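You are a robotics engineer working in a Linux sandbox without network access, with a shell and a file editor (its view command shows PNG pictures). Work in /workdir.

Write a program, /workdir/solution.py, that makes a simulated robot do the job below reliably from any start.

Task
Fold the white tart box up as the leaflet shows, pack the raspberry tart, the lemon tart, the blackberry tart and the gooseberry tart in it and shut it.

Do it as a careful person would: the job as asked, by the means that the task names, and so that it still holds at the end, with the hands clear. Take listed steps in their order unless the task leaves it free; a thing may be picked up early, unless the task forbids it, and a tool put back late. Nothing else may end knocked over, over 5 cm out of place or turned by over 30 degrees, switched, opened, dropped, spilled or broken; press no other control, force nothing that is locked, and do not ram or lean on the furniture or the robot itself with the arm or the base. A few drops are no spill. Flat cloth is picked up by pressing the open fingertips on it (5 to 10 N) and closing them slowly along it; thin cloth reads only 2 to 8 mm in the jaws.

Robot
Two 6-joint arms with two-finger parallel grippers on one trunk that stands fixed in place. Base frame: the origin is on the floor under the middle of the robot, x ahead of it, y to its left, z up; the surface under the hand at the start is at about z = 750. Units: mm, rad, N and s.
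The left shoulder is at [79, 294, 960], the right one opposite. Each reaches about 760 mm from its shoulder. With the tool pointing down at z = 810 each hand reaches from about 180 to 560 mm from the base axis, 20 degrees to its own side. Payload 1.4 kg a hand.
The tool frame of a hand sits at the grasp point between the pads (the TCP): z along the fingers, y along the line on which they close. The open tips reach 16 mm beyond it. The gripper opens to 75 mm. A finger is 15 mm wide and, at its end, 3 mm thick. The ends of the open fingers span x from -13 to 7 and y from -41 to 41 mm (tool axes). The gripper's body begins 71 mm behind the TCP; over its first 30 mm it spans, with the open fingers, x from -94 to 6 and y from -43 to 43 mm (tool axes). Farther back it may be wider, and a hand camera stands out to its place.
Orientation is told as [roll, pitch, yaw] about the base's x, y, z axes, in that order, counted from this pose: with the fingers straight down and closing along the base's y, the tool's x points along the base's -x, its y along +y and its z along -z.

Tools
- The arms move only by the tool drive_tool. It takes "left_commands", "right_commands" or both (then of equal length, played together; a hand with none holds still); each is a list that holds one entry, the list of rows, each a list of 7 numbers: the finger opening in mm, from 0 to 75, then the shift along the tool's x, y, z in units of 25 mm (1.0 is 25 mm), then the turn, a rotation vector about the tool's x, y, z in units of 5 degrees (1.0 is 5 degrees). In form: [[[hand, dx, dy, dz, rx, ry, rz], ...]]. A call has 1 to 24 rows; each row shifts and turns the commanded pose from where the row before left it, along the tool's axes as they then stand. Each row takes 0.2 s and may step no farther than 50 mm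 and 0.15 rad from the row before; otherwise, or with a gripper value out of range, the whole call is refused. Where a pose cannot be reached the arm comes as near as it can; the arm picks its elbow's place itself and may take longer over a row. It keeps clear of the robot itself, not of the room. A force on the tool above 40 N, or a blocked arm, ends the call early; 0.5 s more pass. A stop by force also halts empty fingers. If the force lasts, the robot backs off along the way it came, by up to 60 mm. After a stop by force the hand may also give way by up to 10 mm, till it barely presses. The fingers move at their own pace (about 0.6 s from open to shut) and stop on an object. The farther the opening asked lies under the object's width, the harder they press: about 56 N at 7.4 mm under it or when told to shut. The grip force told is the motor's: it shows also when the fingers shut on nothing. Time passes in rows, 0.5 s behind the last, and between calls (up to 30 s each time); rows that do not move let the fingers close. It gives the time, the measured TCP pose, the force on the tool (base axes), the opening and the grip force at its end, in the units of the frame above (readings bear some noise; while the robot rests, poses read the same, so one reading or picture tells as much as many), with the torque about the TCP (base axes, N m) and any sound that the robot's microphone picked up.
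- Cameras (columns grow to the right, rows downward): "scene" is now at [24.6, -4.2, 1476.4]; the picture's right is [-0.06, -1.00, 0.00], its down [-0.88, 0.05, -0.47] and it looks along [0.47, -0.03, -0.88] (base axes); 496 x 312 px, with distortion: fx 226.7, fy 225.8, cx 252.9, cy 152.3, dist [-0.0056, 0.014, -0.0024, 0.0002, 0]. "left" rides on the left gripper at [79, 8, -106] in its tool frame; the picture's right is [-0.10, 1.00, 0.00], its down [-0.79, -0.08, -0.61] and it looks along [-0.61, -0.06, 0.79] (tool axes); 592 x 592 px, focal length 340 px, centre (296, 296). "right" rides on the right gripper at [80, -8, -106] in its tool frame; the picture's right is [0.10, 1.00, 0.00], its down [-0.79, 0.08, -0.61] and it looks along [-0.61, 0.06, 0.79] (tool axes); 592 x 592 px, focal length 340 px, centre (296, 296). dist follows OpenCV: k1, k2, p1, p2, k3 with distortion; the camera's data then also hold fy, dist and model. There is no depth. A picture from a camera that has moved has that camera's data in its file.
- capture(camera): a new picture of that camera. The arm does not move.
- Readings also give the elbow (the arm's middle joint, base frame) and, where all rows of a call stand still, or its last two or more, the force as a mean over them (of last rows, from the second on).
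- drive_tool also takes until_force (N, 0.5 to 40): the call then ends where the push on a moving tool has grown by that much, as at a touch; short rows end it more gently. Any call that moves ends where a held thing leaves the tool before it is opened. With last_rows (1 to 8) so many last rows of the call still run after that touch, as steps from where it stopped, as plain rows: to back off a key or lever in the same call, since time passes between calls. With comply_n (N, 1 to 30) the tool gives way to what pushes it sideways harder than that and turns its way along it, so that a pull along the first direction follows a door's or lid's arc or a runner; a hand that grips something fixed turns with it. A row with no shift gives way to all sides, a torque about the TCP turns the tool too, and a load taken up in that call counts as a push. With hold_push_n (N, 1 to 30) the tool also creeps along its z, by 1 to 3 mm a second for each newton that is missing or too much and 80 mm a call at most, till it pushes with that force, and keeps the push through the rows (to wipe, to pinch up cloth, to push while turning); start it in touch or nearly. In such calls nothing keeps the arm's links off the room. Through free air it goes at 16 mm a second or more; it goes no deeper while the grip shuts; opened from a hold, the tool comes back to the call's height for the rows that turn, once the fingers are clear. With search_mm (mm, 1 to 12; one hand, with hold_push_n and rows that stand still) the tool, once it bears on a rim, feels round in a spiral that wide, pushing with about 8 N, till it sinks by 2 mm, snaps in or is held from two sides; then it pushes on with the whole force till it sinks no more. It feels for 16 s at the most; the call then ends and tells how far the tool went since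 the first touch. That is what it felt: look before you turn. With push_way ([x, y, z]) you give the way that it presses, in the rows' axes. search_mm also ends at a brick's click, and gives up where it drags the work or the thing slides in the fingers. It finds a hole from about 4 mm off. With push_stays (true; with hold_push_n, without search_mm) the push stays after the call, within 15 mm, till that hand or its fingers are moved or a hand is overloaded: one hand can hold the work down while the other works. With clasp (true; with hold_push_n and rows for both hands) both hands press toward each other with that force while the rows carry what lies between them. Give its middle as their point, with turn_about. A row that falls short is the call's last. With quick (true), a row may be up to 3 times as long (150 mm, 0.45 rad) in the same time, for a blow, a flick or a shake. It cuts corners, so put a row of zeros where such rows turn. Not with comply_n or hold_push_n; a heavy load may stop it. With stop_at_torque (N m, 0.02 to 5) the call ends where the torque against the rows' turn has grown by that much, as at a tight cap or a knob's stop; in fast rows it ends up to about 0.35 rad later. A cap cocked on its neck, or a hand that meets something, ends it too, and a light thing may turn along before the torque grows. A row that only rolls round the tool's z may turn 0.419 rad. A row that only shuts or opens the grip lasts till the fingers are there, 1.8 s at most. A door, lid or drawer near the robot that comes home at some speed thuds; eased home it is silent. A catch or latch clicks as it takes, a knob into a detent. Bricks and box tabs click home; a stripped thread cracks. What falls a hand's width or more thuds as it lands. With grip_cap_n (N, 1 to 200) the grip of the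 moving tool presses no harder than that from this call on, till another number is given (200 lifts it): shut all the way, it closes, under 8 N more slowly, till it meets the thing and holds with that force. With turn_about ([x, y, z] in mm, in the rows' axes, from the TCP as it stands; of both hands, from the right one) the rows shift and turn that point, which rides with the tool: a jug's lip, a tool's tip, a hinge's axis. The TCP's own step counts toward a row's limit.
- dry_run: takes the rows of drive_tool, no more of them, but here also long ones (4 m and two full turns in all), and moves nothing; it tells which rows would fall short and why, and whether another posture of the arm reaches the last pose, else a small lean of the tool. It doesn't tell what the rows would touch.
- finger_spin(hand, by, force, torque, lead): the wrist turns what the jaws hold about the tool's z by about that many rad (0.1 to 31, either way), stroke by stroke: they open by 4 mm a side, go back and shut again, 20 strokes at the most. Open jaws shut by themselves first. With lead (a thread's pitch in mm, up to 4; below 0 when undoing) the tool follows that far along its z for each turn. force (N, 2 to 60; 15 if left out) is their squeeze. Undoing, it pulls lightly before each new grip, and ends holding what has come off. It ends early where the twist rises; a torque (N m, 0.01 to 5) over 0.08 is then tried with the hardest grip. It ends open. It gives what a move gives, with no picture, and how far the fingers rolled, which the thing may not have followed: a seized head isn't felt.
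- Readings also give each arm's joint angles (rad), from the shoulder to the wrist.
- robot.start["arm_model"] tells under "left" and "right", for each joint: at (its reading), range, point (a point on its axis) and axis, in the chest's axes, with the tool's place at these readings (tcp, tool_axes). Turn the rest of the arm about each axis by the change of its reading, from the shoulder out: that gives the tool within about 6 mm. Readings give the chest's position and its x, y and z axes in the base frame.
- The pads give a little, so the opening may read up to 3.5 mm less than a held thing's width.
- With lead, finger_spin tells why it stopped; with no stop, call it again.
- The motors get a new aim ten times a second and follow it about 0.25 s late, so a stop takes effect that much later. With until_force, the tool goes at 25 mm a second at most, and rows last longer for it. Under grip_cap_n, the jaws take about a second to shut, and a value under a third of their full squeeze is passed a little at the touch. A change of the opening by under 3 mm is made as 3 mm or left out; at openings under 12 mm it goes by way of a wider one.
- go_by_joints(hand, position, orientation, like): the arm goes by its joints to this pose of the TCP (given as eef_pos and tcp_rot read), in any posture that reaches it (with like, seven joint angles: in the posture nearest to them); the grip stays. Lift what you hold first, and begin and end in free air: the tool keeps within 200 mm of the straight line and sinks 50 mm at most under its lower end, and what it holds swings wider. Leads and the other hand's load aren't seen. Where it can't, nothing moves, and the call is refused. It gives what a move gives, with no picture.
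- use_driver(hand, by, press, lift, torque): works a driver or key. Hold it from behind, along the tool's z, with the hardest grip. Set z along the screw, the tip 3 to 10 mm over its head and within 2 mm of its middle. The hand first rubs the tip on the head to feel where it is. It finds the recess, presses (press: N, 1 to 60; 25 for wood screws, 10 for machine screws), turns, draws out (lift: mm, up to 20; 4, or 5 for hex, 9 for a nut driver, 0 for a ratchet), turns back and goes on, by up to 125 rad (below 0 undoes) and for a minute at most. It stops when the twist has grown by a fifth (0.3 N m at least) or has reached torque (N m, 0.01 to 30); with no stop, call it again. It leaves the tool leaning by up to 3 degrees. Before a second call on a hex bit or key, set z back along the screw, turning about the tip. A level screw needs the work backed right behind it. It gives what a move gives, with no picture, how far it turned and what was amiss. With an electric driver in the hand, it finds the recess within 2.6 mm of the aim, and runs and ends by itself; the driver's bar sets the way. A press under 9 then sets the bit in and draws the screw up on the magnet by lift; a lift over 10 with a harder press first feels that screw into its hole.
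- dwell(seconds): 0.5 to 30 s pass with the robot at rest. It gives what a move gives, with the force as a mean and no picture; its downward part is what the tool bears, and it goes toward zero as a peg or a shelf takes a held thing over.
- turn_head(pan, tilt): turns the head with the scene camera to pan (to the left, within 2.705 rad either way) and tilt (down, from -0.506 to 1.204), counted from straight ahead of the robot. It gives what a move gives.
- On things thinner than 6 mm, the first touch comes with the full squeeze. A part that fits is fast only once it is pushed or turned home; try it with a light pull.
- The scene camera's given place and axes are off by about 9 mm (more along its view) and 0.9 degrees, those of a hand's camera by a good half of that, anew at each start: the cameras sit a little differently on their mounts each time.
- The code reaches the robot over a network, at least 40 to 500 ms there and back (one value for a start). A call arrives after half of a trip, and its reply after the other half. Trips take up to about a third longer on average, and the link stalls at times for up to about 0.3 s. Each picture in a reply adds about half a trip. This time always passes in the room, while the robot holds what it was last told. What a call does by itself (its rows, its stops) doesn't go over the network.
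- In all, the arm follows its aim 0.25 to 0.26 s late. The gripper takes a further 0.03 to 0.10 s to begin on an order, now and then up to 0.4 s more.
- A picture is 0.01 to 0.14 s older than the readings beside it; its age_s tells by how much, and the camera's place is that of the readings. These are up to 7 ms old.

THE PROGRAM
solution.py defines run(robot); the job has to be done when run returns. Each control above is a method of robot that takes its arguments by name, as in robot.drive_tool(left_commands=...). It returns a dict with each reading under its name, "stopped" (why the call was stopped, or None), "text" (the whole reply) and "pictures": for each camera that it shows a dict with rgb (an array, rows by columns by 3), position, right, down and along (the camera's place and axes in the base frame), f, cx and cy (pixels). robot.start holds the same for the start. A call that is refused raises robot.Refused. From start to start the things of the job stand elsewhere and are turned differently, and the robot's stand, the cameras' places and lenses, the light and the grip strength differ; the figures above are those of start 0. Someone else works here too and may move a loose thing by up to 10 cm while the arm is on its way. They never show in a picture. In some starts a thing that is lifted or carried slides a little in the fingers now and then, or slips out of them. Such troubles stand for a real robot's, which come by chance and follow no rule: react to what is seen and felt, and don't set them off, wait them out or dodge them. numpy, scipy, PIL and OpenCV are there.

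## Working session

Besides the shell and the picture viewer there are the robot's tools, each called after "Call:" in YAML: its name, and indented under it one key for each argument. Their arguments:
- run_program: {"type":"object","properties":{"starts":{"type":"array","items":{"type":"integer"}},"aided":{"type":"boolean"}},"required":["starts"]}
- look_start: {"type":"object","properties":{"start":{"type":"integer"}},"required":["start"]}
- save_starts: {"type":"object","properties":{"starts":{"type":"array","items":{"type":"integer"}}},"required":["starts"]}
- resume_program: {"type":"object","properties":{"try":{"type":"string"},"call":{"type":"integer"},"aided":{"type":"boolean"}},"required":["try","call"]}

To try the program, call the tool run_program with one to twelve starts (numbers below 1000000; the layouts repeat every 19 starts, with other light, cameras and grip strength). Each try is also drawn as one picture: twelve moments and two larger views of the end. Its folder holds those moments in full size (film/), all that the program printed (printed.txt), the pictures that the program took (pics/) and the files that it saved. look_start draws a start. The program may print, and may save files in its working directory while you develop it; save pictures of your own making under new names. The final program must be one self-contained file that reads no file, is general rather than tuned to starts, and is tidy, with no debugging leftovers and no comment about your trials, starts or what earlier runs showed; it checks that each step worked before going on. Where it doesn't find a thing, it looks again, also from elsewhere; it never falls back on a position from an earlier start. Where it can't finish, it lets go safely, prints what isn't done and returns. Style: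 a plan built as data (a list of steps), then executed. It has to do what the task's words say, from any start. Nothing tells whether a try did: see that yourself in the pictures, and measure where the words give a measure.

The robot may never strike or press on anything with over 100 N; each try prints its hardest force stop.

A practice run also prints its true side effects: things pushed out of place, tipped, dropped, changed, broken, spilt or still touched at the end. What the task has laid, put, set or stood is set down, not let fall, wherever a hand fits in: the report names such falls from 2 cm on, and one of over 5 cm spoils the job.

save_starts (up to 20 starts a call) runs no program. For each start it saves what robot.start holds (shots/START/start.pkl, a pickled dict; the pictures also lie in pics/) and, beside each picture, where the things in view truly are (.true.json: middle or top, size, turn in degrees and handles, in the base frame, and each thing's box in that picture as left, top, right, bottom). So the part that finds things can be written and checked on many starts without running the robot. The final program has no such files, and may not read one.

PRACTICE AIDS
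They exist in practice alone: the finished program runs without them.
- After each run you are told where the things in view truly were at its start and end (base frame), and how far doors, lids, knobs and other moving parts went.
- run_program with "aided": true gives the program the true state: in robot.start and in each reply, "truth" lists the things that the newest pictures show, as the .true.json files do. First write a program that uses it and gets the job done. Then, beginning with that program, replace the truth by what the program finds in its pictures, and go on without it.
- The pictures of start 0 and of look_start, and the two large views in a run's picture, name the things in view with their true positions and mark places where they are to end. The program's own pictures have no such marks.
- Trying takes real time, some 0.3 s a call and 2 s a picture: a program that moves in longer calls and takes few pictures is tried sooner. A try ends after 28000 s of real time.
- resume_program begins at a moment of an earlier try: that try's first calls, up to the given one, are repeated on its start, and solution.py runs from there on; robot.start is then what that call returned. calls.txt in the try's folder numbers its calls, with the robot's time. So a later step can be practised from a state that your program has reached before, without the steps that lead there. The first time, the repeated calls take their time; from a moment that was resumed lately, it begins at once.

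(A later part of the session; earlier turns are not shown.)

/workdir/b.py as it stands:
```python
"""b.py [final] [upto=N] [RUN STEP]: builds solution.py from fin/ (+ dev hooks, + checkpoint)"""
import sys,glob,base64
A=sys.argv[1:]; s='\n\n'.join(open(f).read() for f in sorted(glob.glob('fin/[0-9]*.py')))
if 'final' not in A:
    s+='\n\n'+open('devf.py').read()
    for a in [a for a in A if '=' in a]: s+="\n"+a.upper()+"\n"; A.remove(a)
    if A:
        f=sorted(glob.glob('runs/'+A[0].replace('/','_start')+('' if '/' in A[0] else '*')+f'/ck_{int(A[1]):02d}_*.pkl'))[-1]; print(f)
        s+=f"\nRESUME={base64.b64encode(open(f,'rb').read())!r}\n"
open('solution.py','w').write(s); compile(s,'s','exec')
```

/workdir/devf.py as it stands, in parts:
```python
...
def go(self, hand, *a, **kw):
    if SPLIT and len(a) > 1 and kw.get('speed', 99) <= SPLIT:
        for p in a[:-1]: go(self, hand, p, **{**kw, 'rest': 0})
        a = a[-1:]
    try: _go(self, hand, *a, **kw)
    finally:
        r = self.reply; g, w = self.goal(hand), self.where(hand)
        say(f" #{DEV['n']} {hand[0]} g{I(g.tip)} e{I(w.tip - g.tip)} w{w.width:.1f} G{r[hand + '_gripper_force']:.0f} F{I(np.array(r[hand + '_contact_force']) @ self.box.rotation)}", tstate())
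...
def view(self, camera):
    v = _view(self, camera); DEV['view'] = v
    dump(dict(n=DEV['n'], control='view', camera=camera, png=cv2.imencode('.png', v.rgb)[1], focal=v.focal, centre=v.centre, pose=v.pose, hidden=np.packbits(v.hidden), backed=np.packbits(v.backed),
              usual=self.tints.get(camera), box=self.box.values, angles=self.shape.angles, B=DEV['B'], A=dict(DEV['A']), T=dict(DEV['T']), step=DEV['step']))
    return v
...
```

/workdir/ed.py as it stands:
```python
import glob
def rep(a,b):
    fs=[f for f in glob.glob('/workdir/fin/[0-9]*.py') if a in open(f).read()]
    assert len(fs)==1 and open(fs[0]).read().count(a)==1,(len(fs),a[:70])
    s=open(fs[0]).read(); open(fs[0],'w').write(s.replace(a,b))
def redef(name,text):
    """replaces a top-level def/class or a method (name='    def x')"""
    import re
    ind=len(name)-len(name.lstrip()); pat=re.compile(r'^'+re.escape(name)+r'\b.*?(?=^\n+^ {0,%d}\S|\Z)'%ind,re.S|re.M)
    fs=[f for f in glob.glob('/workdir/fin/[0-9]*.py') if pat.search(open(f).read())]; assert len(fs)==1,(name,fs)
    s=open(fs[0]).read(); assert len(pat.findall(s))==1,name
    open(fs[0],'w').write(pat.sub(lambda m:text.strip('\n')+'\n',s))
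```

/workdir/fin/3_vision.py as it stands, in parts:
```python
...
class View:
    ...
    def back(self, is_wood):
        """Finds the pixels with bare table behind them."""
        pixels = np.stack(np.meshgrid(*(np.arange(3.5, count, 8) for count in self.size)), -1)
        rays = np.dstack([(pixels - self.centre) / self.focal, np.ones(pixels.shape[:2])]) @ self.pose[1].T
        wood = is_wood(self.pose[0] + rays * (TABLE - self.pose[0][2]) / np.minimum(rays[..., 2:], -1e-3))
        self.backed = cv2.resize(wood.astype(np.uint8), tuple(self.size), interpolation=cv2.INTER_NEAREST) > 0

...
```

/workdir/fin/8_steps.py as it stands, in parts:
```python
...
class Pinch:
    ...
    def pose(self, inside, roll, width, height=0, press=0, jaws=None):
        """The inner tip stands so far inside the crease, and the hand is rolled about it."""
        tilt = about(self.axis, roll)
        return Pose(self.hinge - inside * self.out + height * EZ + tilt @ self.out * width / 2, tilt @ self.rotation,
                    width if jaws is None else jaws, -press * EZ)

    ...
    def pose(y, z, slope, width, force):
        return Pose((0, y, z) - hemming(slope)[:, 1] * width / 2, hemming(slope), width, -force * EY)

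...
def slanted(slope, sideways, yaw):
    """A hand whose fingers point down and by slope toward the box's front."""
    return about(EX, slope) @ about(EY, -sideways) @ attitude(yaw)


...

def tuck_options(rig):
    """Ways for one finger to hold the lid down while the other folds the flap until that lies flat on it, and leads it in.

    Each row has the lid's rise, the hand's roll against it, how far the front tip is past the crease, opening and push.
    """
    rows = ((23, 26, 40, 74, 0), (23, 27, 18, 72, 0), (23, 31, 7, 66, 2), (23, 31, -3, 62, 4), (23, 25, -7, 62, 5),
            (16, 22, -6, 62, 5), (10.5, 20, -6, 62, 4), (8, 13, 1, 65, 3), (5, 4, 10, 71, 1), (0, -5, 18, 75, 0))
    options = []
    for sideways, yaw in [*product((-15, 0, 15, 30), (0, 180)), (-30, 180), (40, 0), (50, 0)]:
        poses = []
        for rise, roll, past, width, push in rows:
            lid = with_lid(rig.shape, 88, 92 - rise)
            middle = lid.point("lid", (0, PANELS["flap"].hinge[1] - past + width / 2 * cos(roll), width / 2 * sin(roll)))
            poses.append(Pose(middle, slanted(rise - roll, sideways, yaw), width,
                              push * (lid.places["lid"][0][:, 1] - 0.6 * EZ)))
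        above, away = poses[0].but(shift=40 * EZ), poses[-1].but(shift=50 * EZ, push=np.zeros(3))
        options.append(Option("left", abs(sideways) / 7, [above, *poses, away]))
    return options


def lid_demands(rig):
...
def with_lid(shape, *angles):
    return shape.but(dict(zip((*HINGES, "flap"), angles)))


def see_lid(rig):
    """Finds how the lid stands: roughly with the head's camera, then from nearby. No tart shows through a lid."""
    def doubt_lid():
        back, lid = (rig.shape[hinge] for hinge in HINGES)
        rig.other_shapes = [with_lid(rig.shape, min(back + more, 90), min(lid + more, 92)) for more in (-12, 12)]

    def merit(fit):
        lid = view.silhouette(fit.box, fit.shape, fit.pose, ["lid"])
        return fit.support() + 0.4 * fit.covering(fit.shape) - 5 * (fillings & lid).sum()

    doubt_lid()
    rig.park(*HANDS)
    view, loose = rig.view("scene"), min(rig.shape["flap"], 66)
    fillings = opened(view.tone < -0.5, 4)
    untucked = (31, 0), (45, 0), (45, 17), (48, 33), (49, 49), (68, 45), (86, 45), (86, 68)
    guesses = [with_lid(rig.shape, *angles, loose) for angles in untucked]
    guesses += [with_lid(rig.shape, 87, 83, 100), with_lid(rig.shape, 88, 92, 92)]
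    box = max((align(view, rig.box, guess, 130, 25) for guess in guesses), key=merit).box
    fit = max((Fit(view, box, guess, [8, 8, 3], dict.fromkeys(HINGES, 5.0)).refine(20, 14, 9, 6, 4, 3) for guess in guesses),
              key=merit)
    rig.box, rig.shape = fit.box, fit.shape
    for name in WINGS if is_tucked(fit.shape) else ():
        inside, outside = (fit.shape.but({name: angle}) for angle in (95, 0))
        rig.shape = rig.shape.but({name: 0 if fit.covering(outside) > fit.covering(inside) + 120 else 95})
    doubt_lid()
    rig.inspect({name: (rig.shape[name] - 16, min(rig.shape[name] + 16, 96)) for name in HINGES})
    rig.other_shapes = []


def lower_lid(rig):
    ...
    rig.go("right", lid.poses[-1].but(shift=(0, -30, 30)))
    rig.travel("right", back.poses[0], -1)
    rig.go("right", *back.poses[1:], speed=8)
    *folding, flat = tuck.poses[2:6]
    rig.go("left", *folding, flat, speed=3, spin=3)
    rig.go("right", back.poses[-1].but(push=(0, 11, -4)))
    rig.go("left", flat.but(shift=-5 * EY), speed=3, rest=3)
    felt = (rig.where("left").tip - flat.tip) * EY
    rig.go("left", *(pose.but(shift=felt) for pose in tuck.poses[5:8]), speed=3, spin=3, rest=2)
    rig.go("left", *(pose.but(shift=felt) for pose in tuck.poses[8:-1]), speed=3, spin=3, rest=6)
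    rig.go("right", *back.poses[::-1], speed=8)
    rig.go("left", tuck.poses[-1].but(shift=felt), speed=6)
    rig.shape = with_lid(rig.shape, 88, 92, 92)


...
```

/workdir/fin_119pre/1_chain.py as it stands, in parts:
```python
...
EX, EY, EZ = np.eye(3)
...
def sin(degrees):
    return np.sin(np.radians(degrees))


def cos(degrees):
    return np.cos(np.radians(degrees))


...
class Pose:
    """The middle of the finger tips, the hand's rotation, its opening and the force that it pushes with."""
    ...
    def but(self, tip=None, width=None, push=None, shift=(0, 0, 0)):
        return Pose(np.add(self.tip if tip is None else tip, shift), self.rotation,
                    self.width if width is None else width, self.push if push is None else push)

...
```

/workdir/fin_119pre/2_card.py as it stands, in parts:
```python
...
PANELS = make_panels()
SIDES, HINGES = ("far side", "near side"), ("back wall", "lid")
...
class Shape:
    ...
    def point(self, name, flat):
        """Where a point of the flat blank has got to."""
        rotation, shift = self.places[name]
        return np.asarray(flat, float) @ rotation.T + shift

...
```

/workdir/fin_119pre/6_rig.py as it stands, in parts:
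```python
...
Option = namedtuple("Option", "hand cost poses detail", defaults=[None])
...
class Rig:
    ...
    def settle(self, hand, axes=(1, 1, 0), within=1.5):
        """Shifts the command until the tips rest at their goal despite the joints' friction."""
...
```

View /workdir/v/a.png

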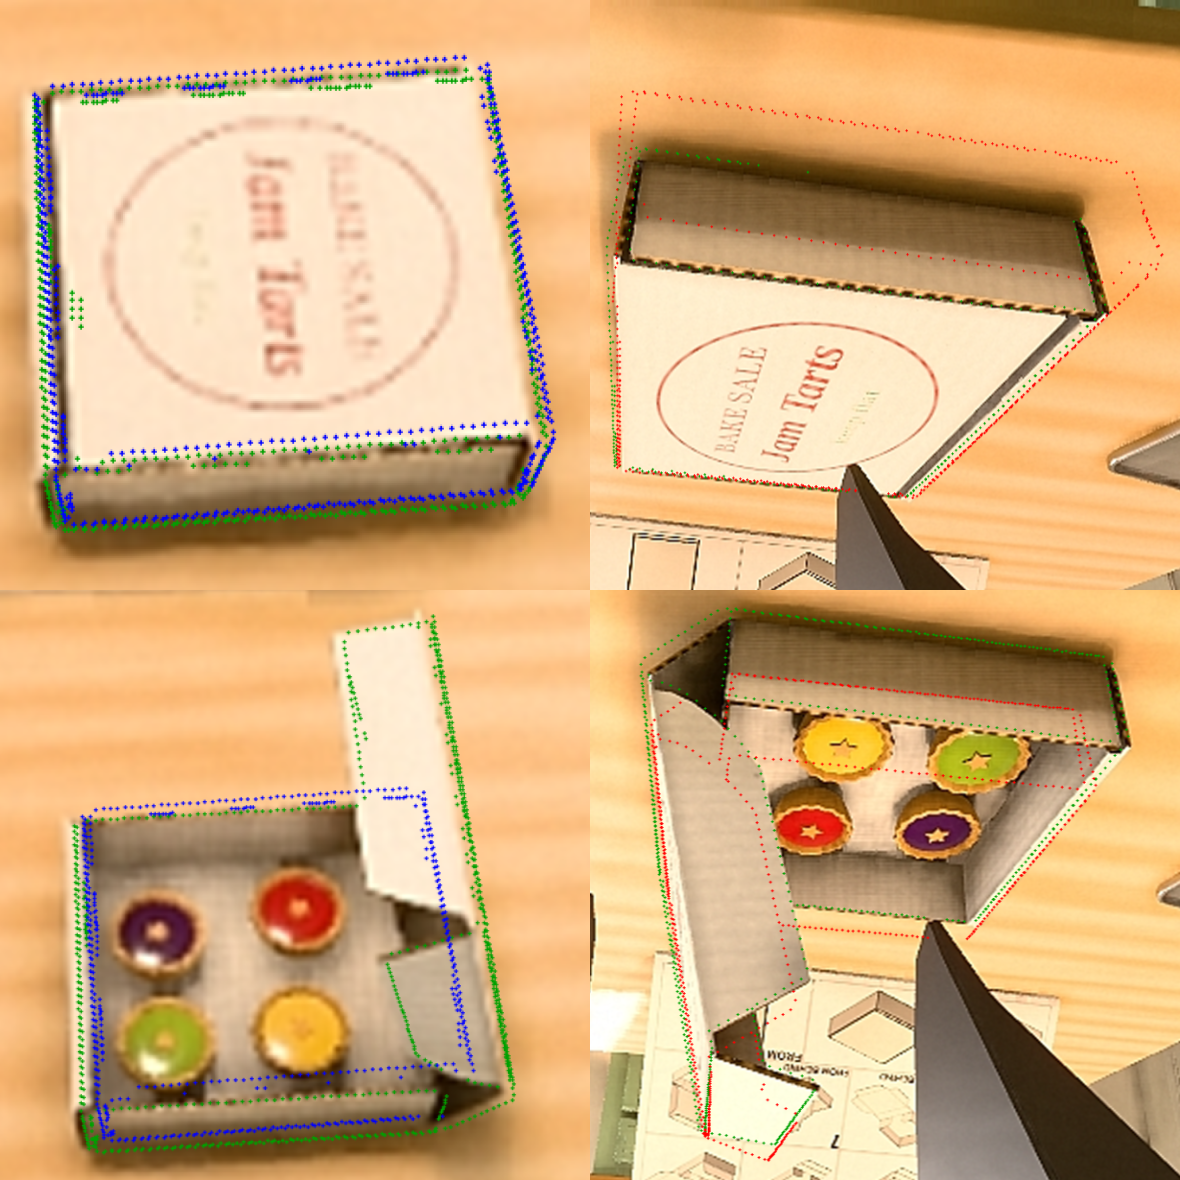

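```bash
cd /workdir; cat > e3.py <<'E'
from ed import *
rep("""min(rig.shape[name] + 16, 96)) for name in HINGES})""","""min(rig.shape[name] + 16, 96)) for name in HINGES}, 14, 4)""")
rep("""    guesses += [with_lid(rig.shape, 87, 83, 100), with_lid(rig.shape, 88, 92, 92)]
""","""    guesses += [with_lid(rig.shape, *angles) for angles in ((52, 55, loose), (52, 55, 0), (87, 83, 100), (88, 92, 92))]
""")
rep("""    view, loose = rig.view("scene"), min(rig.shape["flap"], 66)
""","""    view, loose = rig.view("scene"), min(rig.shape["flap"], 66)
""")
rep("(48, 33), (49, 49), (68, 45)","(48, 33), (49, 44), (68, 45)")
E
python3 e3.py && python3 b.py pre=1 split=3 tries=3 dz=9 118/48 20
```

```text
runs/118_start48/ck_20_522.pkl
```

Call:
resume_program:
  try: "118_start48"
  call: 522
  aided: true

```text
start 48: the program ran to its end; ended at 1653 s after 100 calls; force stops 0; side effects: none; picture: runs/121_start48/film.png
truly, at the start (base frame, mm): white tart box middle [380.0, -71.0, 751.0], turned 178.0 degrees; raspberry tart middle [383.0, 230.0, 763.0], turned -15.0 degrees; white tart box inside top [380.0, -73.0, 753.0], turned 178.0 degrees; lemon tart middle [466.0, 207.0, 763.0], turned -15.0 degrees; blackberry tart middle [405.0, 313.0, 763.0], turned -15.0 degrees; gooseberry tart middle [488.0, 291.0, 763.0], turned -15.0 degrees; white tart box right side middle [269.0, -67.0, 751.0], turned to 0.0 degrees (shut 90.0, open 0.0); white tart box right front ear middle [273.0, 50.0, 751.0], turned to -0.0 degrees (shut 90.0, open 0.0); small baking sheet middle [435.0, 260.0, 755.0], turned -15.0 degrees; white tart box inner wall middle [386.0, 100.0, 751.0], turned to 0.0 degrees (shut 90.0, open 0.0); white tart box front wall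 middle [384.0, 45.0, 751.0], turned to -0.0 degrees (shut 90.0, open 0.0); white tart box right back ear middle [264.0, -183.0, 751.0], turned to 0.0 degrees (shut 90.0, open 0.0); white tart box wall top middle [385.0, 73.0, 751.0], turned to -0.0 degrees (shut 90.0, open 0.0); white tart box back wall middle [375.0, -187.0, 751.0], turned to -0.0 degrees (shut 90.0, open 0.0); white tart box left side middle [491.0, -76.0, 751.0], turned to 0.0 degrees (shut 90.0, open 0.0); white tart box left front ear middle [495.0, 42.0, 751.0], turned to -0.0 degrees (shut 90.0, open 0.0)
truly, at the end (base frame, mm): small baking sheet middle [435.0, 260.0, 755.0], turned -15.0 degrees; white tart box right back ear middle [334.0, -156.0, 776.0], turned to 89.5 degrees (shut 90.0, open 0.0); white tart box back wall middle [392.0, -162.0, 776.0], turned to 87.6 degrees (shut 90.0, open 0.0); white tart box right lid wing middle [316.0, -71.0, 778.0], turned to 98.0 degrees (shut 90.0, open 0.0); white tart box right side middle [310.0, -66.0, 776.0], turned to 90.4 degrees (shut 90.0, open 0.0); white tart box lid middle [396.0, -77.0, 797.0], turned to 94.6 degrees (shut 90.0, open 0.0); white tart box wall top middle [399.0, 19.0, 801.0], turned to 82.0 degrees (shut 90.0, open 0.0); white tart box front wall middle [399.0, 22.0, 776.0], turned to 89.5 degrees (shut 90.0, open 0.0); white tart box inner wall middle [399.0, 16.0, 777.0], turned to 98.1 degrees (shut 90.0, open 0.0)
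truly, parts that move: white tart box right side turns from 90 (shut) to 0 (open) degrees: 0 at the start, 0 to 90.4 on the way, 90.4 at the end; white tart box right front ear turns from 90 (shut) to 0 (open) degrees: -0 at the start, -0 to 89.6 on the way, 89.6 at the end; white tart box inner wall turns from 90 (shut) to 0 (open) degrees: 0 at the start, 0 to 98.7 on the way, 98.1 at the end; white tart box front wall turns from 90 (shut) to 0 (open) degrees: -0 at the start, -0 to 89.5 on the way, 89.5 at the end; white tart box right back ear turns from 90 (shut) to 0 (open) degrees: 0 at the start, 0 to 90 on the way, 89.5 at the end; white tart box wall top turns from 90 (shut) to 0 (open) degrees: -0 at the start, -0 to 82 on the way, 82 at the end; white tart box back wall turns from 90 (shut) to 0 (open) degrees: -0 at the start, -0 to 90.5 on the way, 87.6 at the end; white tart box left side turns from 90 (shut) to 0 (open) degrees: 0 at the start, 0 to 90.7 on the way, 90.7 at the end
shut the lid: the flap is not inside the front wall
The box is folded, packed and shut.
```

```bash
cd /workdir; ./S 121/48 20 | ./C | cut -c1-130 | sed -n '27,120p'
```

```text
 #545 l g[0,78,116] e[-1,-1,1] w74.4 G0 F[0,1,2] B[395,-80,-2] BW90 FL64 LID63
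 #546 r g[-16,-42,125] e[5,-1,4] w0.0 G44 F[-1,1,-4] B[395,-80,-2] BW90 FL64 LID63
 #548 r g[0,-130,78] e[0,-1,-1] w50.1 G0 F[-4,1,-1] B[395,-80,-2] BW90 FL64 LID63
 #549 r g[0,-95,48] e[-2,-1,-2] w49.9 G0 F[2,-1,1] B[395,-80,-2] BW90 FL64 LID63
 #550 l g[0,59,108] e[0,1,2] w74.6 G0 F[0,4,3] B[395,-80,-2] BW90 FL64 LID62
 #551 l g[0,52,105] e[-1,-2,-2] w67.5 G1 F[6,-4,1] B[395,-80,-2] BW90 FL87 LID65
 #552 l g[0,44,102] e[-1,-5,-2] w61.9 G1 F[-4,8,1] B[395,-80,-2] BW90 FL108 LID64
 #553 l g[0,38,103] e[-1,-8,-2] w62.1 G1 F[-5,9,1] B[395,-80,-2] BW88 FL121 LID64
 #554 r g[0,-95,48] e[-1,3,-1] w49.9 G0 F[-2,-9,3] B[395,-77,-2] BW90 FL122 LID62
 #555 l g[0,33,103] e[-2,1,-1] w62.2 G3 F[-4,13,4] B[395,-75,-2] BW90 FL123 LID61
 #556 l g[0,34,103] e[-1,0,0] w62.2 G3 F[-6,12,2] B[395,-75,-2] BW90 FL123 LID61
 #557 l g[0,39,88] e[-2,0,3] w62.2 G4 F[5,6,11] B[395,-75,-2] BW90 FL123 LID66
 #558 l g[0,40,76] e[-3,1,5] w62.6 G5 F[3,9,12] B[395,-75,-2] BW90 FL122 LID70
 #559 l g[0,45,74] e[-2,-3,6] w66.7 G6 F[-4,14,13] B[395,-75,-2] BW90 FL119 LID71
 #560 l g[0,50,71] e[-2,-7,9] w71.5 G10 F[-2,10,15] B[395,-75,-2] BW90 FL113 LID72
 #561 l g[0,57,64] e[-1,-10,12] w75.0 G2 F[-2,10,18] B[395,-74,-2] BW90 FL105 LID74
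 #562 r g[0,-130,78] e[1,0,-2] w50.1 G0 F[-1,1,-2] B[395,-75,-2] BW86 FL105 LID80
 #563 l g[0,57,114] e[0,-3,-1] w74.9 G1 F[1,0,-3] B[395,-74,-2] BW86 FL72 LID67
 #564 l g[-176,474,180] e[1,-1,-1] w74.9 G0 F[3,0,1] B[395,-74,-2] BW53 FL72 LID47
 #565 r g[-164,-326,180] e[-2,1,-1] w74.6 G0 F[3,-1,1] B[395,-74,-2] BW51 FL72 LID46
 #567 r g[-177,-72,205] e[-1,0,-2] w74.6 G0 F[-1,-1,-1] B[395,-74,-2] BW51 FL72 LID46
= #568 hand r14 share0.95 len1160 moved[1,-1,1] err[12,3,2] cam[0,0,-1] BW=49/51 LID=48/46 FL=66/72
* see_lid [49,48,66] B[395,-74,-2] BW51 FL72 LID46
!! shut the lid: the flap is not inside the front wall
 #569 r g[-180,-68,203] e[-1,0,-2] w74.6 G0 F[1,1,1] B[395,-74,-2] BW51 FL72 LID46
 #570 r g[-202,-67,267] e[0,2,-2] w74.6 G0 F[0,-4,-3] B[395,-74,-2] BW51 FL72 LID46
 #572 r g[-175,-330,180] e[-1,2,-1] w74.6 G0 F[1,0,2] B[395,-74,-2] BW51 FL72 LID46
 #574 r g[-177,-72,205] e[-2,-1,-2] w74.6 G0 F[2,2,2] B[395,-74,-2] BW51 FL72 LID46
= #575 hand r14 share0.96 len1012 moved[2,-1,1] err[14,3,2] cam[0,0,-2] BW=50/51 LID=48/46 FL=65/72
 #576 r g[0,-170,218] e[-1,-1,0] w74.6 G0 F[-6,-1,-2] B[395,-74,-2] BW51 FL72 LID46
= #577 hand r45 share1.00 len956 moved[-8,1,-1] err[5,4,1] cam[0,0,-1] FL=74/72
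* choose right comfort33 cost0 at[-16,-42,80] 
* choose right comfort33 cost0 at[-16,-42,80] 
* choose right comfort33 cost0 at[-16,-42,80] 
* choose right comfort33 cost0 at[-16,-42,80] 
* choose right comfort33 cost0 at[-16,-42,80] 
* choose right comfort33 cost0 at[-16,-42,80] 
* choose right comfort33 cost0 at[-16,-42,80] 
* choose right comfort33 cost0 at[-16,-42,80] 
* choose right comfort33 cost0 at[-16,-42,80] 
* choose right comfort33 cost0 at[-16,-42,80] 
* choose right comfort33 cost0 at[-16,-42,80] 
* choose left comfort38 cost4 at[0,96,34] 
* choose right comfort58 cost0 at[0,-95,48] 
 #578 r g[-164,-333,180] e[-2,-1,0] w74.6 G0 F[3,0,2] B[395,-74,-2] BW51 FL72 LID46
 #579 l g[0,111,64] e[-3,1,-1] w0.0 G43 F[-5,1,1] B[395,-74,-2] BW51 FL72 LID46
 #580 l g[0,96,34] e[0,-2,1] w0.0 G42 F[-5,2,2] B[395,-74,-2] BW51 FL72 LID46
 #581 r g[-21,-175,79] e[-4,-2,-5] w0.0 G43 F[-1,-2,2] B[395,-74,-2] BW51 FL72 LID46
 #582 r g[-10,-72,73] e[3,-1,1] w0.0 G43 F[0,-1,-3] B[395,-74,-2] BW82 FL72 LID57
 #583 r g[-12,-64,79] e[2,-2,0] w0.0 G44 F[0,-1,-4] B[395,-74,-2] BW83 FL72 LID57
 #584 r g[-14,-57,85] e[2,-1,-1] w0.0 G43 F[0,-1,-4] B[395,-74,-2] BW84 FL72 LID57
 #585 r g[-16,-42,80] e[1,-2,-1] w0.0 G43 F[-3,-3,0] B[395,-74,-2] BW90 FL72 LID62
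 #586 l g[0,141,54] e[1,-1,-3] w0.0 G42 F[4,-1,-2] B[395,-74,-2] BW90 FL72 LID62
 #587 l g[0,78,147] e[-4,-3,0] w74.2 G0 F[-6,5,-2] B[395,-74,-2] BW90 FL72 LID63
 #588 l g[0,78,107] e[-2,-2,0] w74.2 G0 F[0,0,2] B[395,-74,-2] BW87 FL72 LID70
 #589 r g[-16,-72,110] e[5,-1,0] w0.0 G43 F[0,1,-4] B[395,-74,-2] BW87 FL72 LID70
 #591 r g[0,-130,78] e[0,-2,-1] w50.6 G0 F[-5,2,1] B[395,-74,-2] BW87 FL72 LID70
 #592 r g[0,-95,48] e[-1,-1,-2] w50.6 G0 F[4,-1,-2] B[395,-73,-2] BW88 FL72 LID69
 #593 l g[0,59,99] e[-1,-1,1] w74.2 G0 F[-4,4,2] B[395,-73,-2] BW89 FL72 LID68
 #594 l g[0,52,96] e[-2,-2,-3] w67.4 G1 F[5,-4,0] B[395,-73,-2] BW89 FL88 LID70
 #595 l g[0,44,93] e[-2,-5,-1] w61.8 G1 F[-4,9,1] B[395,-73,-3] BW88 FL112 LID71
 #596 l g[0,38,94] e[-2,-6,0] w61.9 G2 F[-4,11,4] B[396,-73,-3] BW85 FL118 LID72
 #597 r g[0,-95,48] e[-2,-3,-4] w50.6 G0 F[1,-10,0] B[396,-73,-3] BW86 FL117 LID70
 #598 l g[0,33,94] e[-2,-1,1] w61.9 G2 F[-3,14,8] B[396,-73,-3] BW86 FL117 LID70
 #599 l g[0,32,94] e[-2,0,2] w61.9 G2 F[-5,14,8] B[396,-73,-3] BW86 FL117 LID70
 #600 l g[0,37,79] e[-3,0,3] w62.4 G5 F[3,7,11] B[396,-73,-3] BW86 FL118 LID76
 #601 l g[0,38,67] e[-3,0,5] w62.9 G8 F[3,9,13] B[396,-73,-3] BW86 FL117 LID80
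 #602 l g[0,43,65] e[-3,-3,5] w67.0 G16 F[4,8,14] B[396,-73,-3] BW86 FL111 LID82
 #603 l g[0,48,62] e[-1,-2,5] w72.6 G8 F[-3,10,9] B[396,-73,-3] BW90 FL99 LID81
 #604 l g[0,55,55] e[0,-3,1] w75.0 G0 F[-3,4,2] B[396,-69,-2] BW90 FL89 LID91
 #605 r g[0,-130,78] e[0,1,0] w50.6 G0 F[0,0,-3] B[396,-69,-2] BW90 FL89 LID91
 #606 l g[0,55,105] e[-2,-2,-2] w75.0 G0 F[0,0,-3] B[396,-69,-2] BW87 FL89 LID90
 #607 l g[-179,467,180] e[0,-1,-1] w75.0 G0 F[3,1,1] B[396,-69,-2] BW87 FL89 LID90
 #608 r g[-164,-333,180] e[-1,2,0] w75.0 G0 F[3,0,0] B[396,-69,-2] BW87 FL89 LID90
 #610 r g[-108,-62,150] e[-1,-1,-1] w75.0 G0 F[0,2,3] B[396,-69,-2] BW87 FL89 LID90
= #611 hand r14 share0.91 len1360 moved[-2,-3,0] err[-3,2,1] cam[0,0,-5] BW=91/87 LID=86/90
* see_lid [91,86,92] B[396,-69,-2] BW87 FL89 LID90
* choose left comfort22 cost0 at[0,58,51] 
 #612 r g[-155,-337,180] e[-2,1,0] w75.0 G0 F[1,1,1] B[396,-69,-2] BW87 FL89 LID90
 #613 l g[0,58,111] e[-4,-2,-1] w0.0 G42 F[-7,7,-1] B[396,-69,-2] BW87 FL89 LID90
 #614 l g[0,58,51] e[-4,-2,1] w0.0 G41 F[-1,0,1] B[396,-69,-2] BW88 FL87 LID93
 #615 l g[0,58,51] e[-4,-3,-3] w0.0 G42 F[-1,1,5] B[396,-69,-2] BW88 FL84 LID95
 #616 l g[0,58,65] e[-3,-2,-2] w0.0 G42 F[0,0,-2] B[396,-69,-2] BW88 FL84 LID95
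 #617 l g[0,58,111] e[-1,-5,-4] w0.0 G42 F[1,-1,-2] B[396,-69,-2] BW88 FL84 LID95
 #618 l g[-175,463,180] e[0,-2,-1] w75.0 G0 F[4,1,2] B[396,-69,-2] BW88 FL84 LID95
 #620 r g[-108,-62,150] e[-1,0,0] w75.0 G0 F[-1,-1,1] B[396,-69,-2] BW88 FL84 LID95
= #621 hand r14 share0.88 len1168 moved[2,3,0] err[-1,8,1] cam[0,0,-2] BW=86/88 LID=93/95 FL=92/84
* see_lid [86,93,92] B[396,-69,-2] BW88 FL84 LID95
!! The box is folded, packed and shut.
 #622 r g[-157,-342,180] e[-1,1,0] w75.0 G0 F[-3,2,-2] B[396,-69,-2] BW88 FL84 LID95
```

```bash
cd /workdir; cat > e4.py <<'E'
from ed import *
redef('def tuck_options','''def tuck_options(rig):
    """Ways for one finger to hold the lid down while the other folds the flap until that lies flat on it, and leads it in.

    Each row has the lid's rise, the hand's roll against it, how far the front tip is past the crease, the opening,
    and the pushes along the lid and down. The front finger lets go before it rises, or it would lift the flap.
    """
    rows = ((23, 26, 40, 74, 0, 0), (23, 27, 18, 72, 0, 0), (23, 31, 7, 66, 2, 1), (23, 31, -3, 62, 4, 2),
            (23, 25, -7, 62, 5, 3), (16, 22, -6, 62, 5, 5), (10, 20, -6, 62, 4, 6),
            (9, 15, 7, 74, 1, 4), (5, 5, 16, 75, 0, 2), (0, -5, 19, 75, 0, 0))
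    options = []
    for sideways, yaw in [*product((-15, 0, 15, 30), (0, 180)), (-30, 180), (40, 0), (50, 0)]:
        poses = []
        for rise, roll, past, width, along, down in rows:
            lid = with_lid(rig.shape, 88, 92 - rise)
            middle = lid.point("lid", (0, PANELS["flap"].hinge[1] - past + width / 2 * cos(roll), width / 2 * sin(roll)))
            poses.append(Pose(middle, slanted(rise - roll, sideways, yaw), width,
                              along * lid.places["lid"][0][:, 1] - down * EZ))
        options.append(Option("left", abs(sideways) / 7, [poses[0].but(shift=40 * EZ), *poses, poses[-1].but(shift=50 * EZ)]))
    return options
''')
rep("""speed=3, spin=3, rest=2)
    rig.go("left", *(pose.but(shift=felt) for pose in tuck.poses[8:-1])""","""speed=3, spin=3, rest=2)
    rig.settle("left", EZ, 2)
    rig.go("right", back.poses[-1].but(push=(0, 3, -2)))
    rig.go("left", *(pose.but(shift=felt) for pose in tuck.poses[8:-1])""")
E
python3 e4.py && python3 b.py pre=1 split=3 tries=1 dz=5 118/48 20
```

```text
runs/118_start48/ck_20_522.pkl
```

Call:
resume_program:
  try: "118_start48"
  call: 522
  aided: true

```text
start 48: the program ran to its end; ended at 1507 s after 47 calls; force stops 0; side effects: none; picture: runs/122_start48/film.png
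truly, at the start (base frame, mm): white tart box middle [380.0, -71.0, 751.0], turned 178.0 degrees; raspberry tart middle [383.0, 230.0, 763.0], turned -15.0 degrees; white tart box inside top [380.0, -73.0, 753.0], turned 178.0 degrees; lemon tart middle [466.0, 207.0, 763.0], turned -15.0 degrees; blackberry tart middle [405.0, 313.0, 763.0], turned -15.0 degrees; gooseberry tart middle [488.0, 291.0, 763.0], turned -15.0 degrees; white tart box right side middle [269.0, -67.0, 751.0], turned to 0.0 degrees (shut 90.0, open 0.0); white tart box right front ear middle [273.0, 50.0, 751.0], turned to -0.0 degrees (shut 90.0, open 0.0); small baking sheet middle [435.0, 260.0, 755.0], turned -15.0 degrees; white tart box inner wall middle [386.0, 100.0, 751.0], turned to 0.0 degrees (shut 90.0, open 0.0); white tart box front wall middle [384.0, 45.0, 751.0], turned to -0.0 degrees (shut 90.0, open 0.0); white tart box right back ear middle [264.0, -183.0, 751.0], turned to 0.0 degrees (shut 90.0, open 0.0); white tart box wall top middle [385.0, 73.0, 751.0], turned to -0.0 degrees (shut 90.0, open 0.0); white tart box back wall middle [375.0, -187.0, 751.0], turned to -0.0 degrees (shut 90.0, open 0.0); white tart box left side middle [491.0, -76.0, 751.0], turned to 0.0 degrees (shut 90.0, open 0.0); white tart box left front ear middle [495.0, 42.0, 751.0], turned to -0.0 degrees (shut 90.0, open 0.0)
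truly, at the end (base frame, mm): white tart box middle [396.0, -79.0, 751.0], turned 177.0 degrees; raspberry tart middle [433.0, -115.0, 762.0], turned -16.0 degrees; white tart box inside top [396.0, -80.0, 753.0], turned 177.0 degrees; lemon tart middle [361.0, -109.0, 762.0], turned 13.0 degrees; blackberry tart middle [427.0, -48.0, 762.0], turned -101.0 degrees; gooseberry tart middle [361.0, -47.0, 762.0], turned -1.0 degrees; white tart box right lid wing middle [312.0, -169.0, 875.0], turned to 98.0 degrees (shut 90.0, open 0.0); white tart box lid flap middle [392.0, -162.0, 964.0], turned to 71.0 degrees (shut 90.0, open 0.0); white tart box lid middle [390.0, -192.0, 874.0], turned to 48.1 degrees (shut 90.0, open 0.0); white tart box right side middle [309.0, -75.0, 776.0], turned to 90.4 degrees (shut 90.0, open 0.0); white tart box right back ear middle [333.0, -165.0, 776.0], turned to 87.5 degrees (shut 90.0, open 0.0); white tart box back wall middle [391.0, -186.0, 770.0], turned to 48.8 degrees (shut 90.0, open 0.0); white tart box left lid wing middle [470.0, -177.0, 875.0], turned to 99.1 degrees (shut 90.0, open 0.0); white tart box wall top middle [400.0, 10.0, 801.0], turned to 80.4 degrees (shut 90.0, open 0.0); white tart box inner wall middle [400.0, 6.0, 777.0], turned to 98.7 degrees (shut 90.0, open 0.0); white tart box front wall middle [400.0, 13.0, 776.0], turned to 89.5 degrees (shut 90.0, open 0.0)
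truly, parts that move: white tart box right side turns from 90 (shut) to 0 (open) degrees: 0 at the start, 0 to 90.4 on the way, 90.4 at the end; white tart box right front ear turns from 90 (shut) to 0 (open) degrees: -0 at the start, -0 to 89.6 on the way, 89.6 at the end; white tart box inner wall turns from 90 (shut) to 0 (open) degrees: 0 at the start, 0 to 98.7 on the way, 98.7 at the end; white tart box front wall turns from 90 (shut) to 0 (open) degrees: -0 at the start, -0 to 89.5 on the way, 89.5 at the end; white tart box right back ear turns from 90 (shut) to 0 (open) degrees: 0 at the start, 0 to 90 on the way, 87.5 at the end; white tart box wall top turns from 90 (shut) to 0 (open) degrees: -0 at the start, -0 to 80.4 on the way, 80.4 at the end; white tart box back wall turns from 90 (shut) to 0 (open) degrees: -0 at the start, -0 to 90.5 on the way, 48.8 at the end; white tart box left side turns from 90 (shut) to 0 (open) degrees: 0 at the start, 0 to 90.7 on the way, 90.7 at the end
shut the lid: the flap is not inside the front wall
```

```bash
cd /workdir; ./S 122/48 20 | ./C | cut -c1-130 | sed -n '30,52p';  python3 b.py pre=1 split=3 tries=1 dz=-8 dy=4 118/48 20
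```

```text
 #548 r g[0,-95,48] e[-1,-1,-2] w50.1 G0 F[4,-1,-3] B[396,-81,-2] BW90 FL64 LID65
 #549 l g[0,59,104] e[1,-1,2] w74.4 G0 F[-5,7,1] B[396,-81,-2] BW89 FL67 LID65
 #550 l g[0,52,101] e[-1,-2,-2] w67.5 G0 F[5,-4,0] B[396,-81,-2] BW89 FL86 LID68
 #551 l g[0,44,98] e[-2,-5,0] w61.9 G2 F[-4,7,2] B[396,-81,-2] BW89 FL108 LID66
 #552 l g[0,38,99] e[-1,-8,-1] w62.1 G2 F[-5,10,2] B[396,-81,-2] BW86 FL120 LID68
 #553 r g[0,-95,48] e[-3,-1,-4] w50.1 G0 F[2,-9,0] B[396,-81,-2] BW89 FL120 LID65
 #554 l g[0,33,99] e[-2,-1,0] w62.1 G2 F[-5,13,5] B[396,-81,-2] BW90 FL120 LID63
 #555 l g[0,32,99] e[-2,0,1] w62.2 G3 F[-4,13,6] B[396,-81,-2] BW90 FL121 LID63
 #556 l g[0,36,84] e[-2,-1,3] w62.6 G5 F[4,7,13] B[396,-81,-2] BW89 FL121 LID70
 #557 l g[0,38,71] e[-2,-2,4] w63.0 G8 F[5,8,14] B[396,-81,-2] BW86 FL120 LID79
 #558 l g[0,38,71] e[-3,-2,1] w63.5 G10 F[2,11,17] B[396,-81,-2] BW86 FL119 LID80
 #559 r g[0,-95,48] e[0,-4,-6] w50.1 G0 F[-2,-4,-1] B[396,-81,-2]z754 BW86 FL119 LID82
 #560 l g[0,44,70] e[-1,-6,-2] w72.2 G4 F[-3,5,4] B[396,-83,-3] BW88 FL109 LID81
 #561 l g[0,52,67] e[0,-10,1] w75.0 G0 F[-4,6,4] B[396,-83,-3] BW90 FL102 LID80
 #562 l g[0,55,60] e[-1,-16,8] w75.0 G0 F[-2,8,14] B[396,-83,-3] BW86 FL102 LID83
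 #563 r g[0,-130,78] e[0,-1,-2] w50.1 G0 F[0,1,-3] B[396,-83,-3] BW86 FL102 LID83
 #564 l g[0,55,110] e[0,-3,-4] w75.0 G0 F[0,-1,-3] B[396,-79,-3] BW85 FL71 LID71
 #565 l g[-179,474,180] e[3,-1,0] w75.0 G0 F[3,0,1] B[396,-79,-3] BW49 FL71 LID48
 #566 r g[-165,-325,180] e[-1,2,-1] w75.0 G0 F[2,0,-2] B[396,-79,-3] BW49 FL71 LID48
 #568 r g[-177,-72,204] e[-1,-2,-2] w75.0 G0 F[-1,-1,3] B[396,-79,-3] BW49 FL71 LID48
= #569 hand r14 share0.96 len1252 moved[0,-1,1] err[10,3,1] cam[0,0,-1] BW=48/49 LID=48/48
* see_lid [48,48,66] B[396,-79,-3] BW49 FL71 LID48
!! shut the lid: the flap is not inside the front wall
runs/118_start48/ck_20_522.pkl
```

Call:
resume_program:
  try: "118_start48"
  call: 522
  aided: true

```text
start 48: the program ran to its end; ended at 1543 s after 58 calls; force stops 0; side effects: none; picture: runs/123_start48/film.png
truly, at the start (base frame, mm): white tart box middle [380.0, -71.0, 751.0], turned 178.0 degrees; raspberry tart middle [383.0, 230.0, 763.0], turned -15.0 degrees; white tart box inside top [380.0, -73.0, 753.0], turned 178.0 degrees; lemon tart middle [466.0, 207.0, 763.0], turned -15.0 degrees; blackberry tart middle [405.0, 313.0, 763.0], turned -15.0 degrees; gooseberry tart middle [488.0, 291.0, 763.0], turned -15.0 degrees; white tart box right side middle [269.0, -67.0, 751.0], turned to 0.0 degrees (shut 90.0, open 0.0); white tart box right front ear middle [273.0, 50.0, 751.0], turned to -0.0 degrees (shut 90.0, open 0.0); small baking sheet middle [435.0, 260.0, 755.0], turned -15.0 degrees; white tart box inner wall middle [386.0, 100.0, 751.0], turned to 0.0 degrees (shut 90.0, open 0.0); white tart box front wall middle [384.0, 45.0, 751.0], turned to -0.0 degrees (shut 90.0, open 0.0); white tart box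 right back ear middle [264.0, -183.0, 751.0], turned to 0.0 degrees (shut 90.0, open 0.0); white tart box wall top middle [385.0, 73.0, 751.0], turned to -0.0 degrees (shut 90.0, open 0.0); white tart box back wall middle [375.0, -187.0, 751.0], turned to -0.0 degrees (shut 90.0, open 0.0); white tart box left side middle [491.0, -76.0, 751.0], turned to 0.0 degrees (shut 90.0, open 0.0); white tart box left front ear middle [495.0, 42.0, 751.0], turned to -0.0 degrees (shut 90.0, open 0.0)
truly, at the end (base frame, mm): small baking sheet middle [435.0, 260.0, 755.0], turned -15.0 degrees; white tart box right back ear middle [334.0, -161.0, 776.0], turned to 89.5 degrees (shut 90.0, open 0.0); white tart box back wall middle [392.0, -168.0, 776.0], turned to 87.6 degrees (shut 90.0, open 0.0); white tart box right lid wing middle [317.0, -77.0, 778.0], turned to 98.1 degrees (shut 90.0, open 0.0); white tart box right side middle [310.0, -72.0, 776.0], turned to 90.4 degrees (shut 90.0, open 0.0); white tart box lid middle [396.0, -83.0, 797.0], turned to 94.6 degrees (shut 90.0, open 0.0); white tart box wall top middle [400.0, 13.0, 801.0], turned to 80.5 degrees (shut 90.0, open 0.0); white tart box left side middle [482.0, -79.0, 776.0], turned to 90.7 degrees (shut 90.0, open 0.0); white tart box front wall middle [400.0, 16.0, 776.0], turned to 89.5 degrees (shut 90.0, open 0.0)
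truly, parts that move: white tart box right side turns from 90 (shut) to 0 (open) degrees: 0 at the start, 0 to 90.4 on the way, 90.4 at the end; white tart box right front ear turns from 90 (shut) to 0 (open) degrees: -0 at the start, -0 to 89.6 on the way, 89.6 at the end; white tart box inner wall turns from 90 (shut) to 0 (open) degrees: 0 at the start, 0 to 98.7 on the way, 98.6 at the end; white tart box front wall turns from 90 (shut) to 0 (open) degrees: -0 at the start, -0 to 89.5 on the way, 89.5 at the end; white tart box right back ear turns from 90 (shut) to 0 (open) degrees: 0 at the start, 0 to 90 on the way, 89.5 at the end; white tart box wall top turns from 90 (shut) to 0 (open) degrees: -0 at the start, -0 to 80.5 on the way, 80.5 at the end; white tart box back wall turns from 90 (shut) to 0 (open) degrees: -0 at the start, -0 to 90.5 on the way, 87.6 at the end; white tart box left side turns from 90 (shut) to 0 (open) degrees: 0 at the start, 0 to 90.7 on the way, 90.7 at the end
The box is folded, packed and shut.
```

```bash
cd /workdir; ./S 123/48 20 | ./C | cut -c1-130 | sed -n '27,52p'
```

```text
 #545 l g[0,82,99] e[-1,-1,1] w74.4 G0 F[0,1,4] B[396,-81,-2] BW90 FL64 LID70
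 #546 r g[-16,-42,125] e[3,-1,3] w0.0 G44 F[-3,0,-2] B[396,-81,-2] BW90 FL64 LID70
 #548 r g[0,-130,78] e[1,0,-1] w50.1 G0 F[-4,0,0] B[396,-81,-2] BW90 FL64 LID70
 #549 r g[0,-95,48] e[-1,-1,-1] w50.1 G0 F[-4,-1,2] B[396,-81,-2] BW90 FL64 LID70
 #550 l g[0,63,91] e[0,-1,2] w74.4 G0 F[-1,2,3] B[396,-82,-2] BW90 FL64 LID70
 #551 l g[0,56,88] e[-1,-2,-3] w67.5 G1 F[6,-3,0] B[396,-82,-2] BW89 FL80 LID74
 #552 l g[0,48,85] e[-2,-4,0] w61.8 G1 F[-5,8,0] B[396,-82,-2] BW88 FL104 LID74
 #553 l g[0,42,86] e[-2,-5,1] w62.2 G3 F[-4,11,7] B[396,-82,-2] BW85 FL113 LID75
 #554 r g[0,-95,48] e[0,-2,-2] w50.1 G0 F[0,-12,5] B[396,-82,-2] BW89 FL112 LID72
 #555 l g[0,37,86] e[-3,3,3] w62.6 G6 F[-4,16,10] B[396,-82,-2] BW90 FL112 LID70
 #556 l g[0,40,86] e[-2,1,2] w62.7 G7 F[4,4,10] B[396,-82,-2] BW90 FL112 LID70
 #557 l g[0,45,71] e[-3,0,3] w63.5 G11 F[3,9,13] B[396,-82,-2] BW90 FL110 LID77
 #558 l g[0,46,58] e[-3,0,3] w64.0 G14 F[3,10,13] B[396,-82,-2] BW90 FL108 LID83
 #559 l g[0,46,58] e[-4,0,0] w64.3 G15 F[-4,16,15] B[396,-82,-2] BW90 FL107 LID84
 #560 r g[0,-95,48] e[0,-2,-2] w50.1 G0 F[-3,-7,5] B[396,-82,-2] BW87 FL107 LID88
 #561 l g[0,53,57] e[-1,-6,-2] w74.7 G2 F[-3,4,2] B[396,-80,-2] BW88 FL94 LID89
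 #562 l g[0,60,54] e[-1,-11,0] w74.7 G2 F[-4,4,2] B[396,-78,-2] BW87 FL88 LID92
 #563 l g[0,63,47] e[0,-11,3] w74.2 G0 F[-5,4,5] B[396,-77,-2] BW88 FL85 LID95
 #564 r g[0,-130,78] e[1,0,-1] w50.1 G0 F[0,1,-3] B[396,-77,-2] BW88 FL85 LID95
 #565 l g[0,63,97] e[-2,-2,-2] w74.2 G0 F[0,0,-2] B[396,-76,-2] BW88 FL85 LID95
 #566 l g[-180,475,180] e[1,-1,-1] w74.2 G0 F[3,0,1] B[396,-76,-2] BW88 FL85 LID95
 #567 r g[-164,-325,180] e[0,1,0] w74.6 G0 F[3,-1,2] B[396,-76,-2] BW88 FL85 LID95
 #569 r g[-108,-62,150] e[-3,0,-1] w74.6 G0 F[0,-1,1] B[396,-76,-2] BW88 FL85 LID95
= #570 hand r14 share0.87 len1132 moved[2,3,-1] err[-1,8,0] cam[0,0,-3] BW=86/88 LID=93/95 FL=92/85
* see_lid [86,93,92] B[396,-76,-2] BW88 FL85 LID95
* choose right comfort22 cost0 at[0,58,51] 
```

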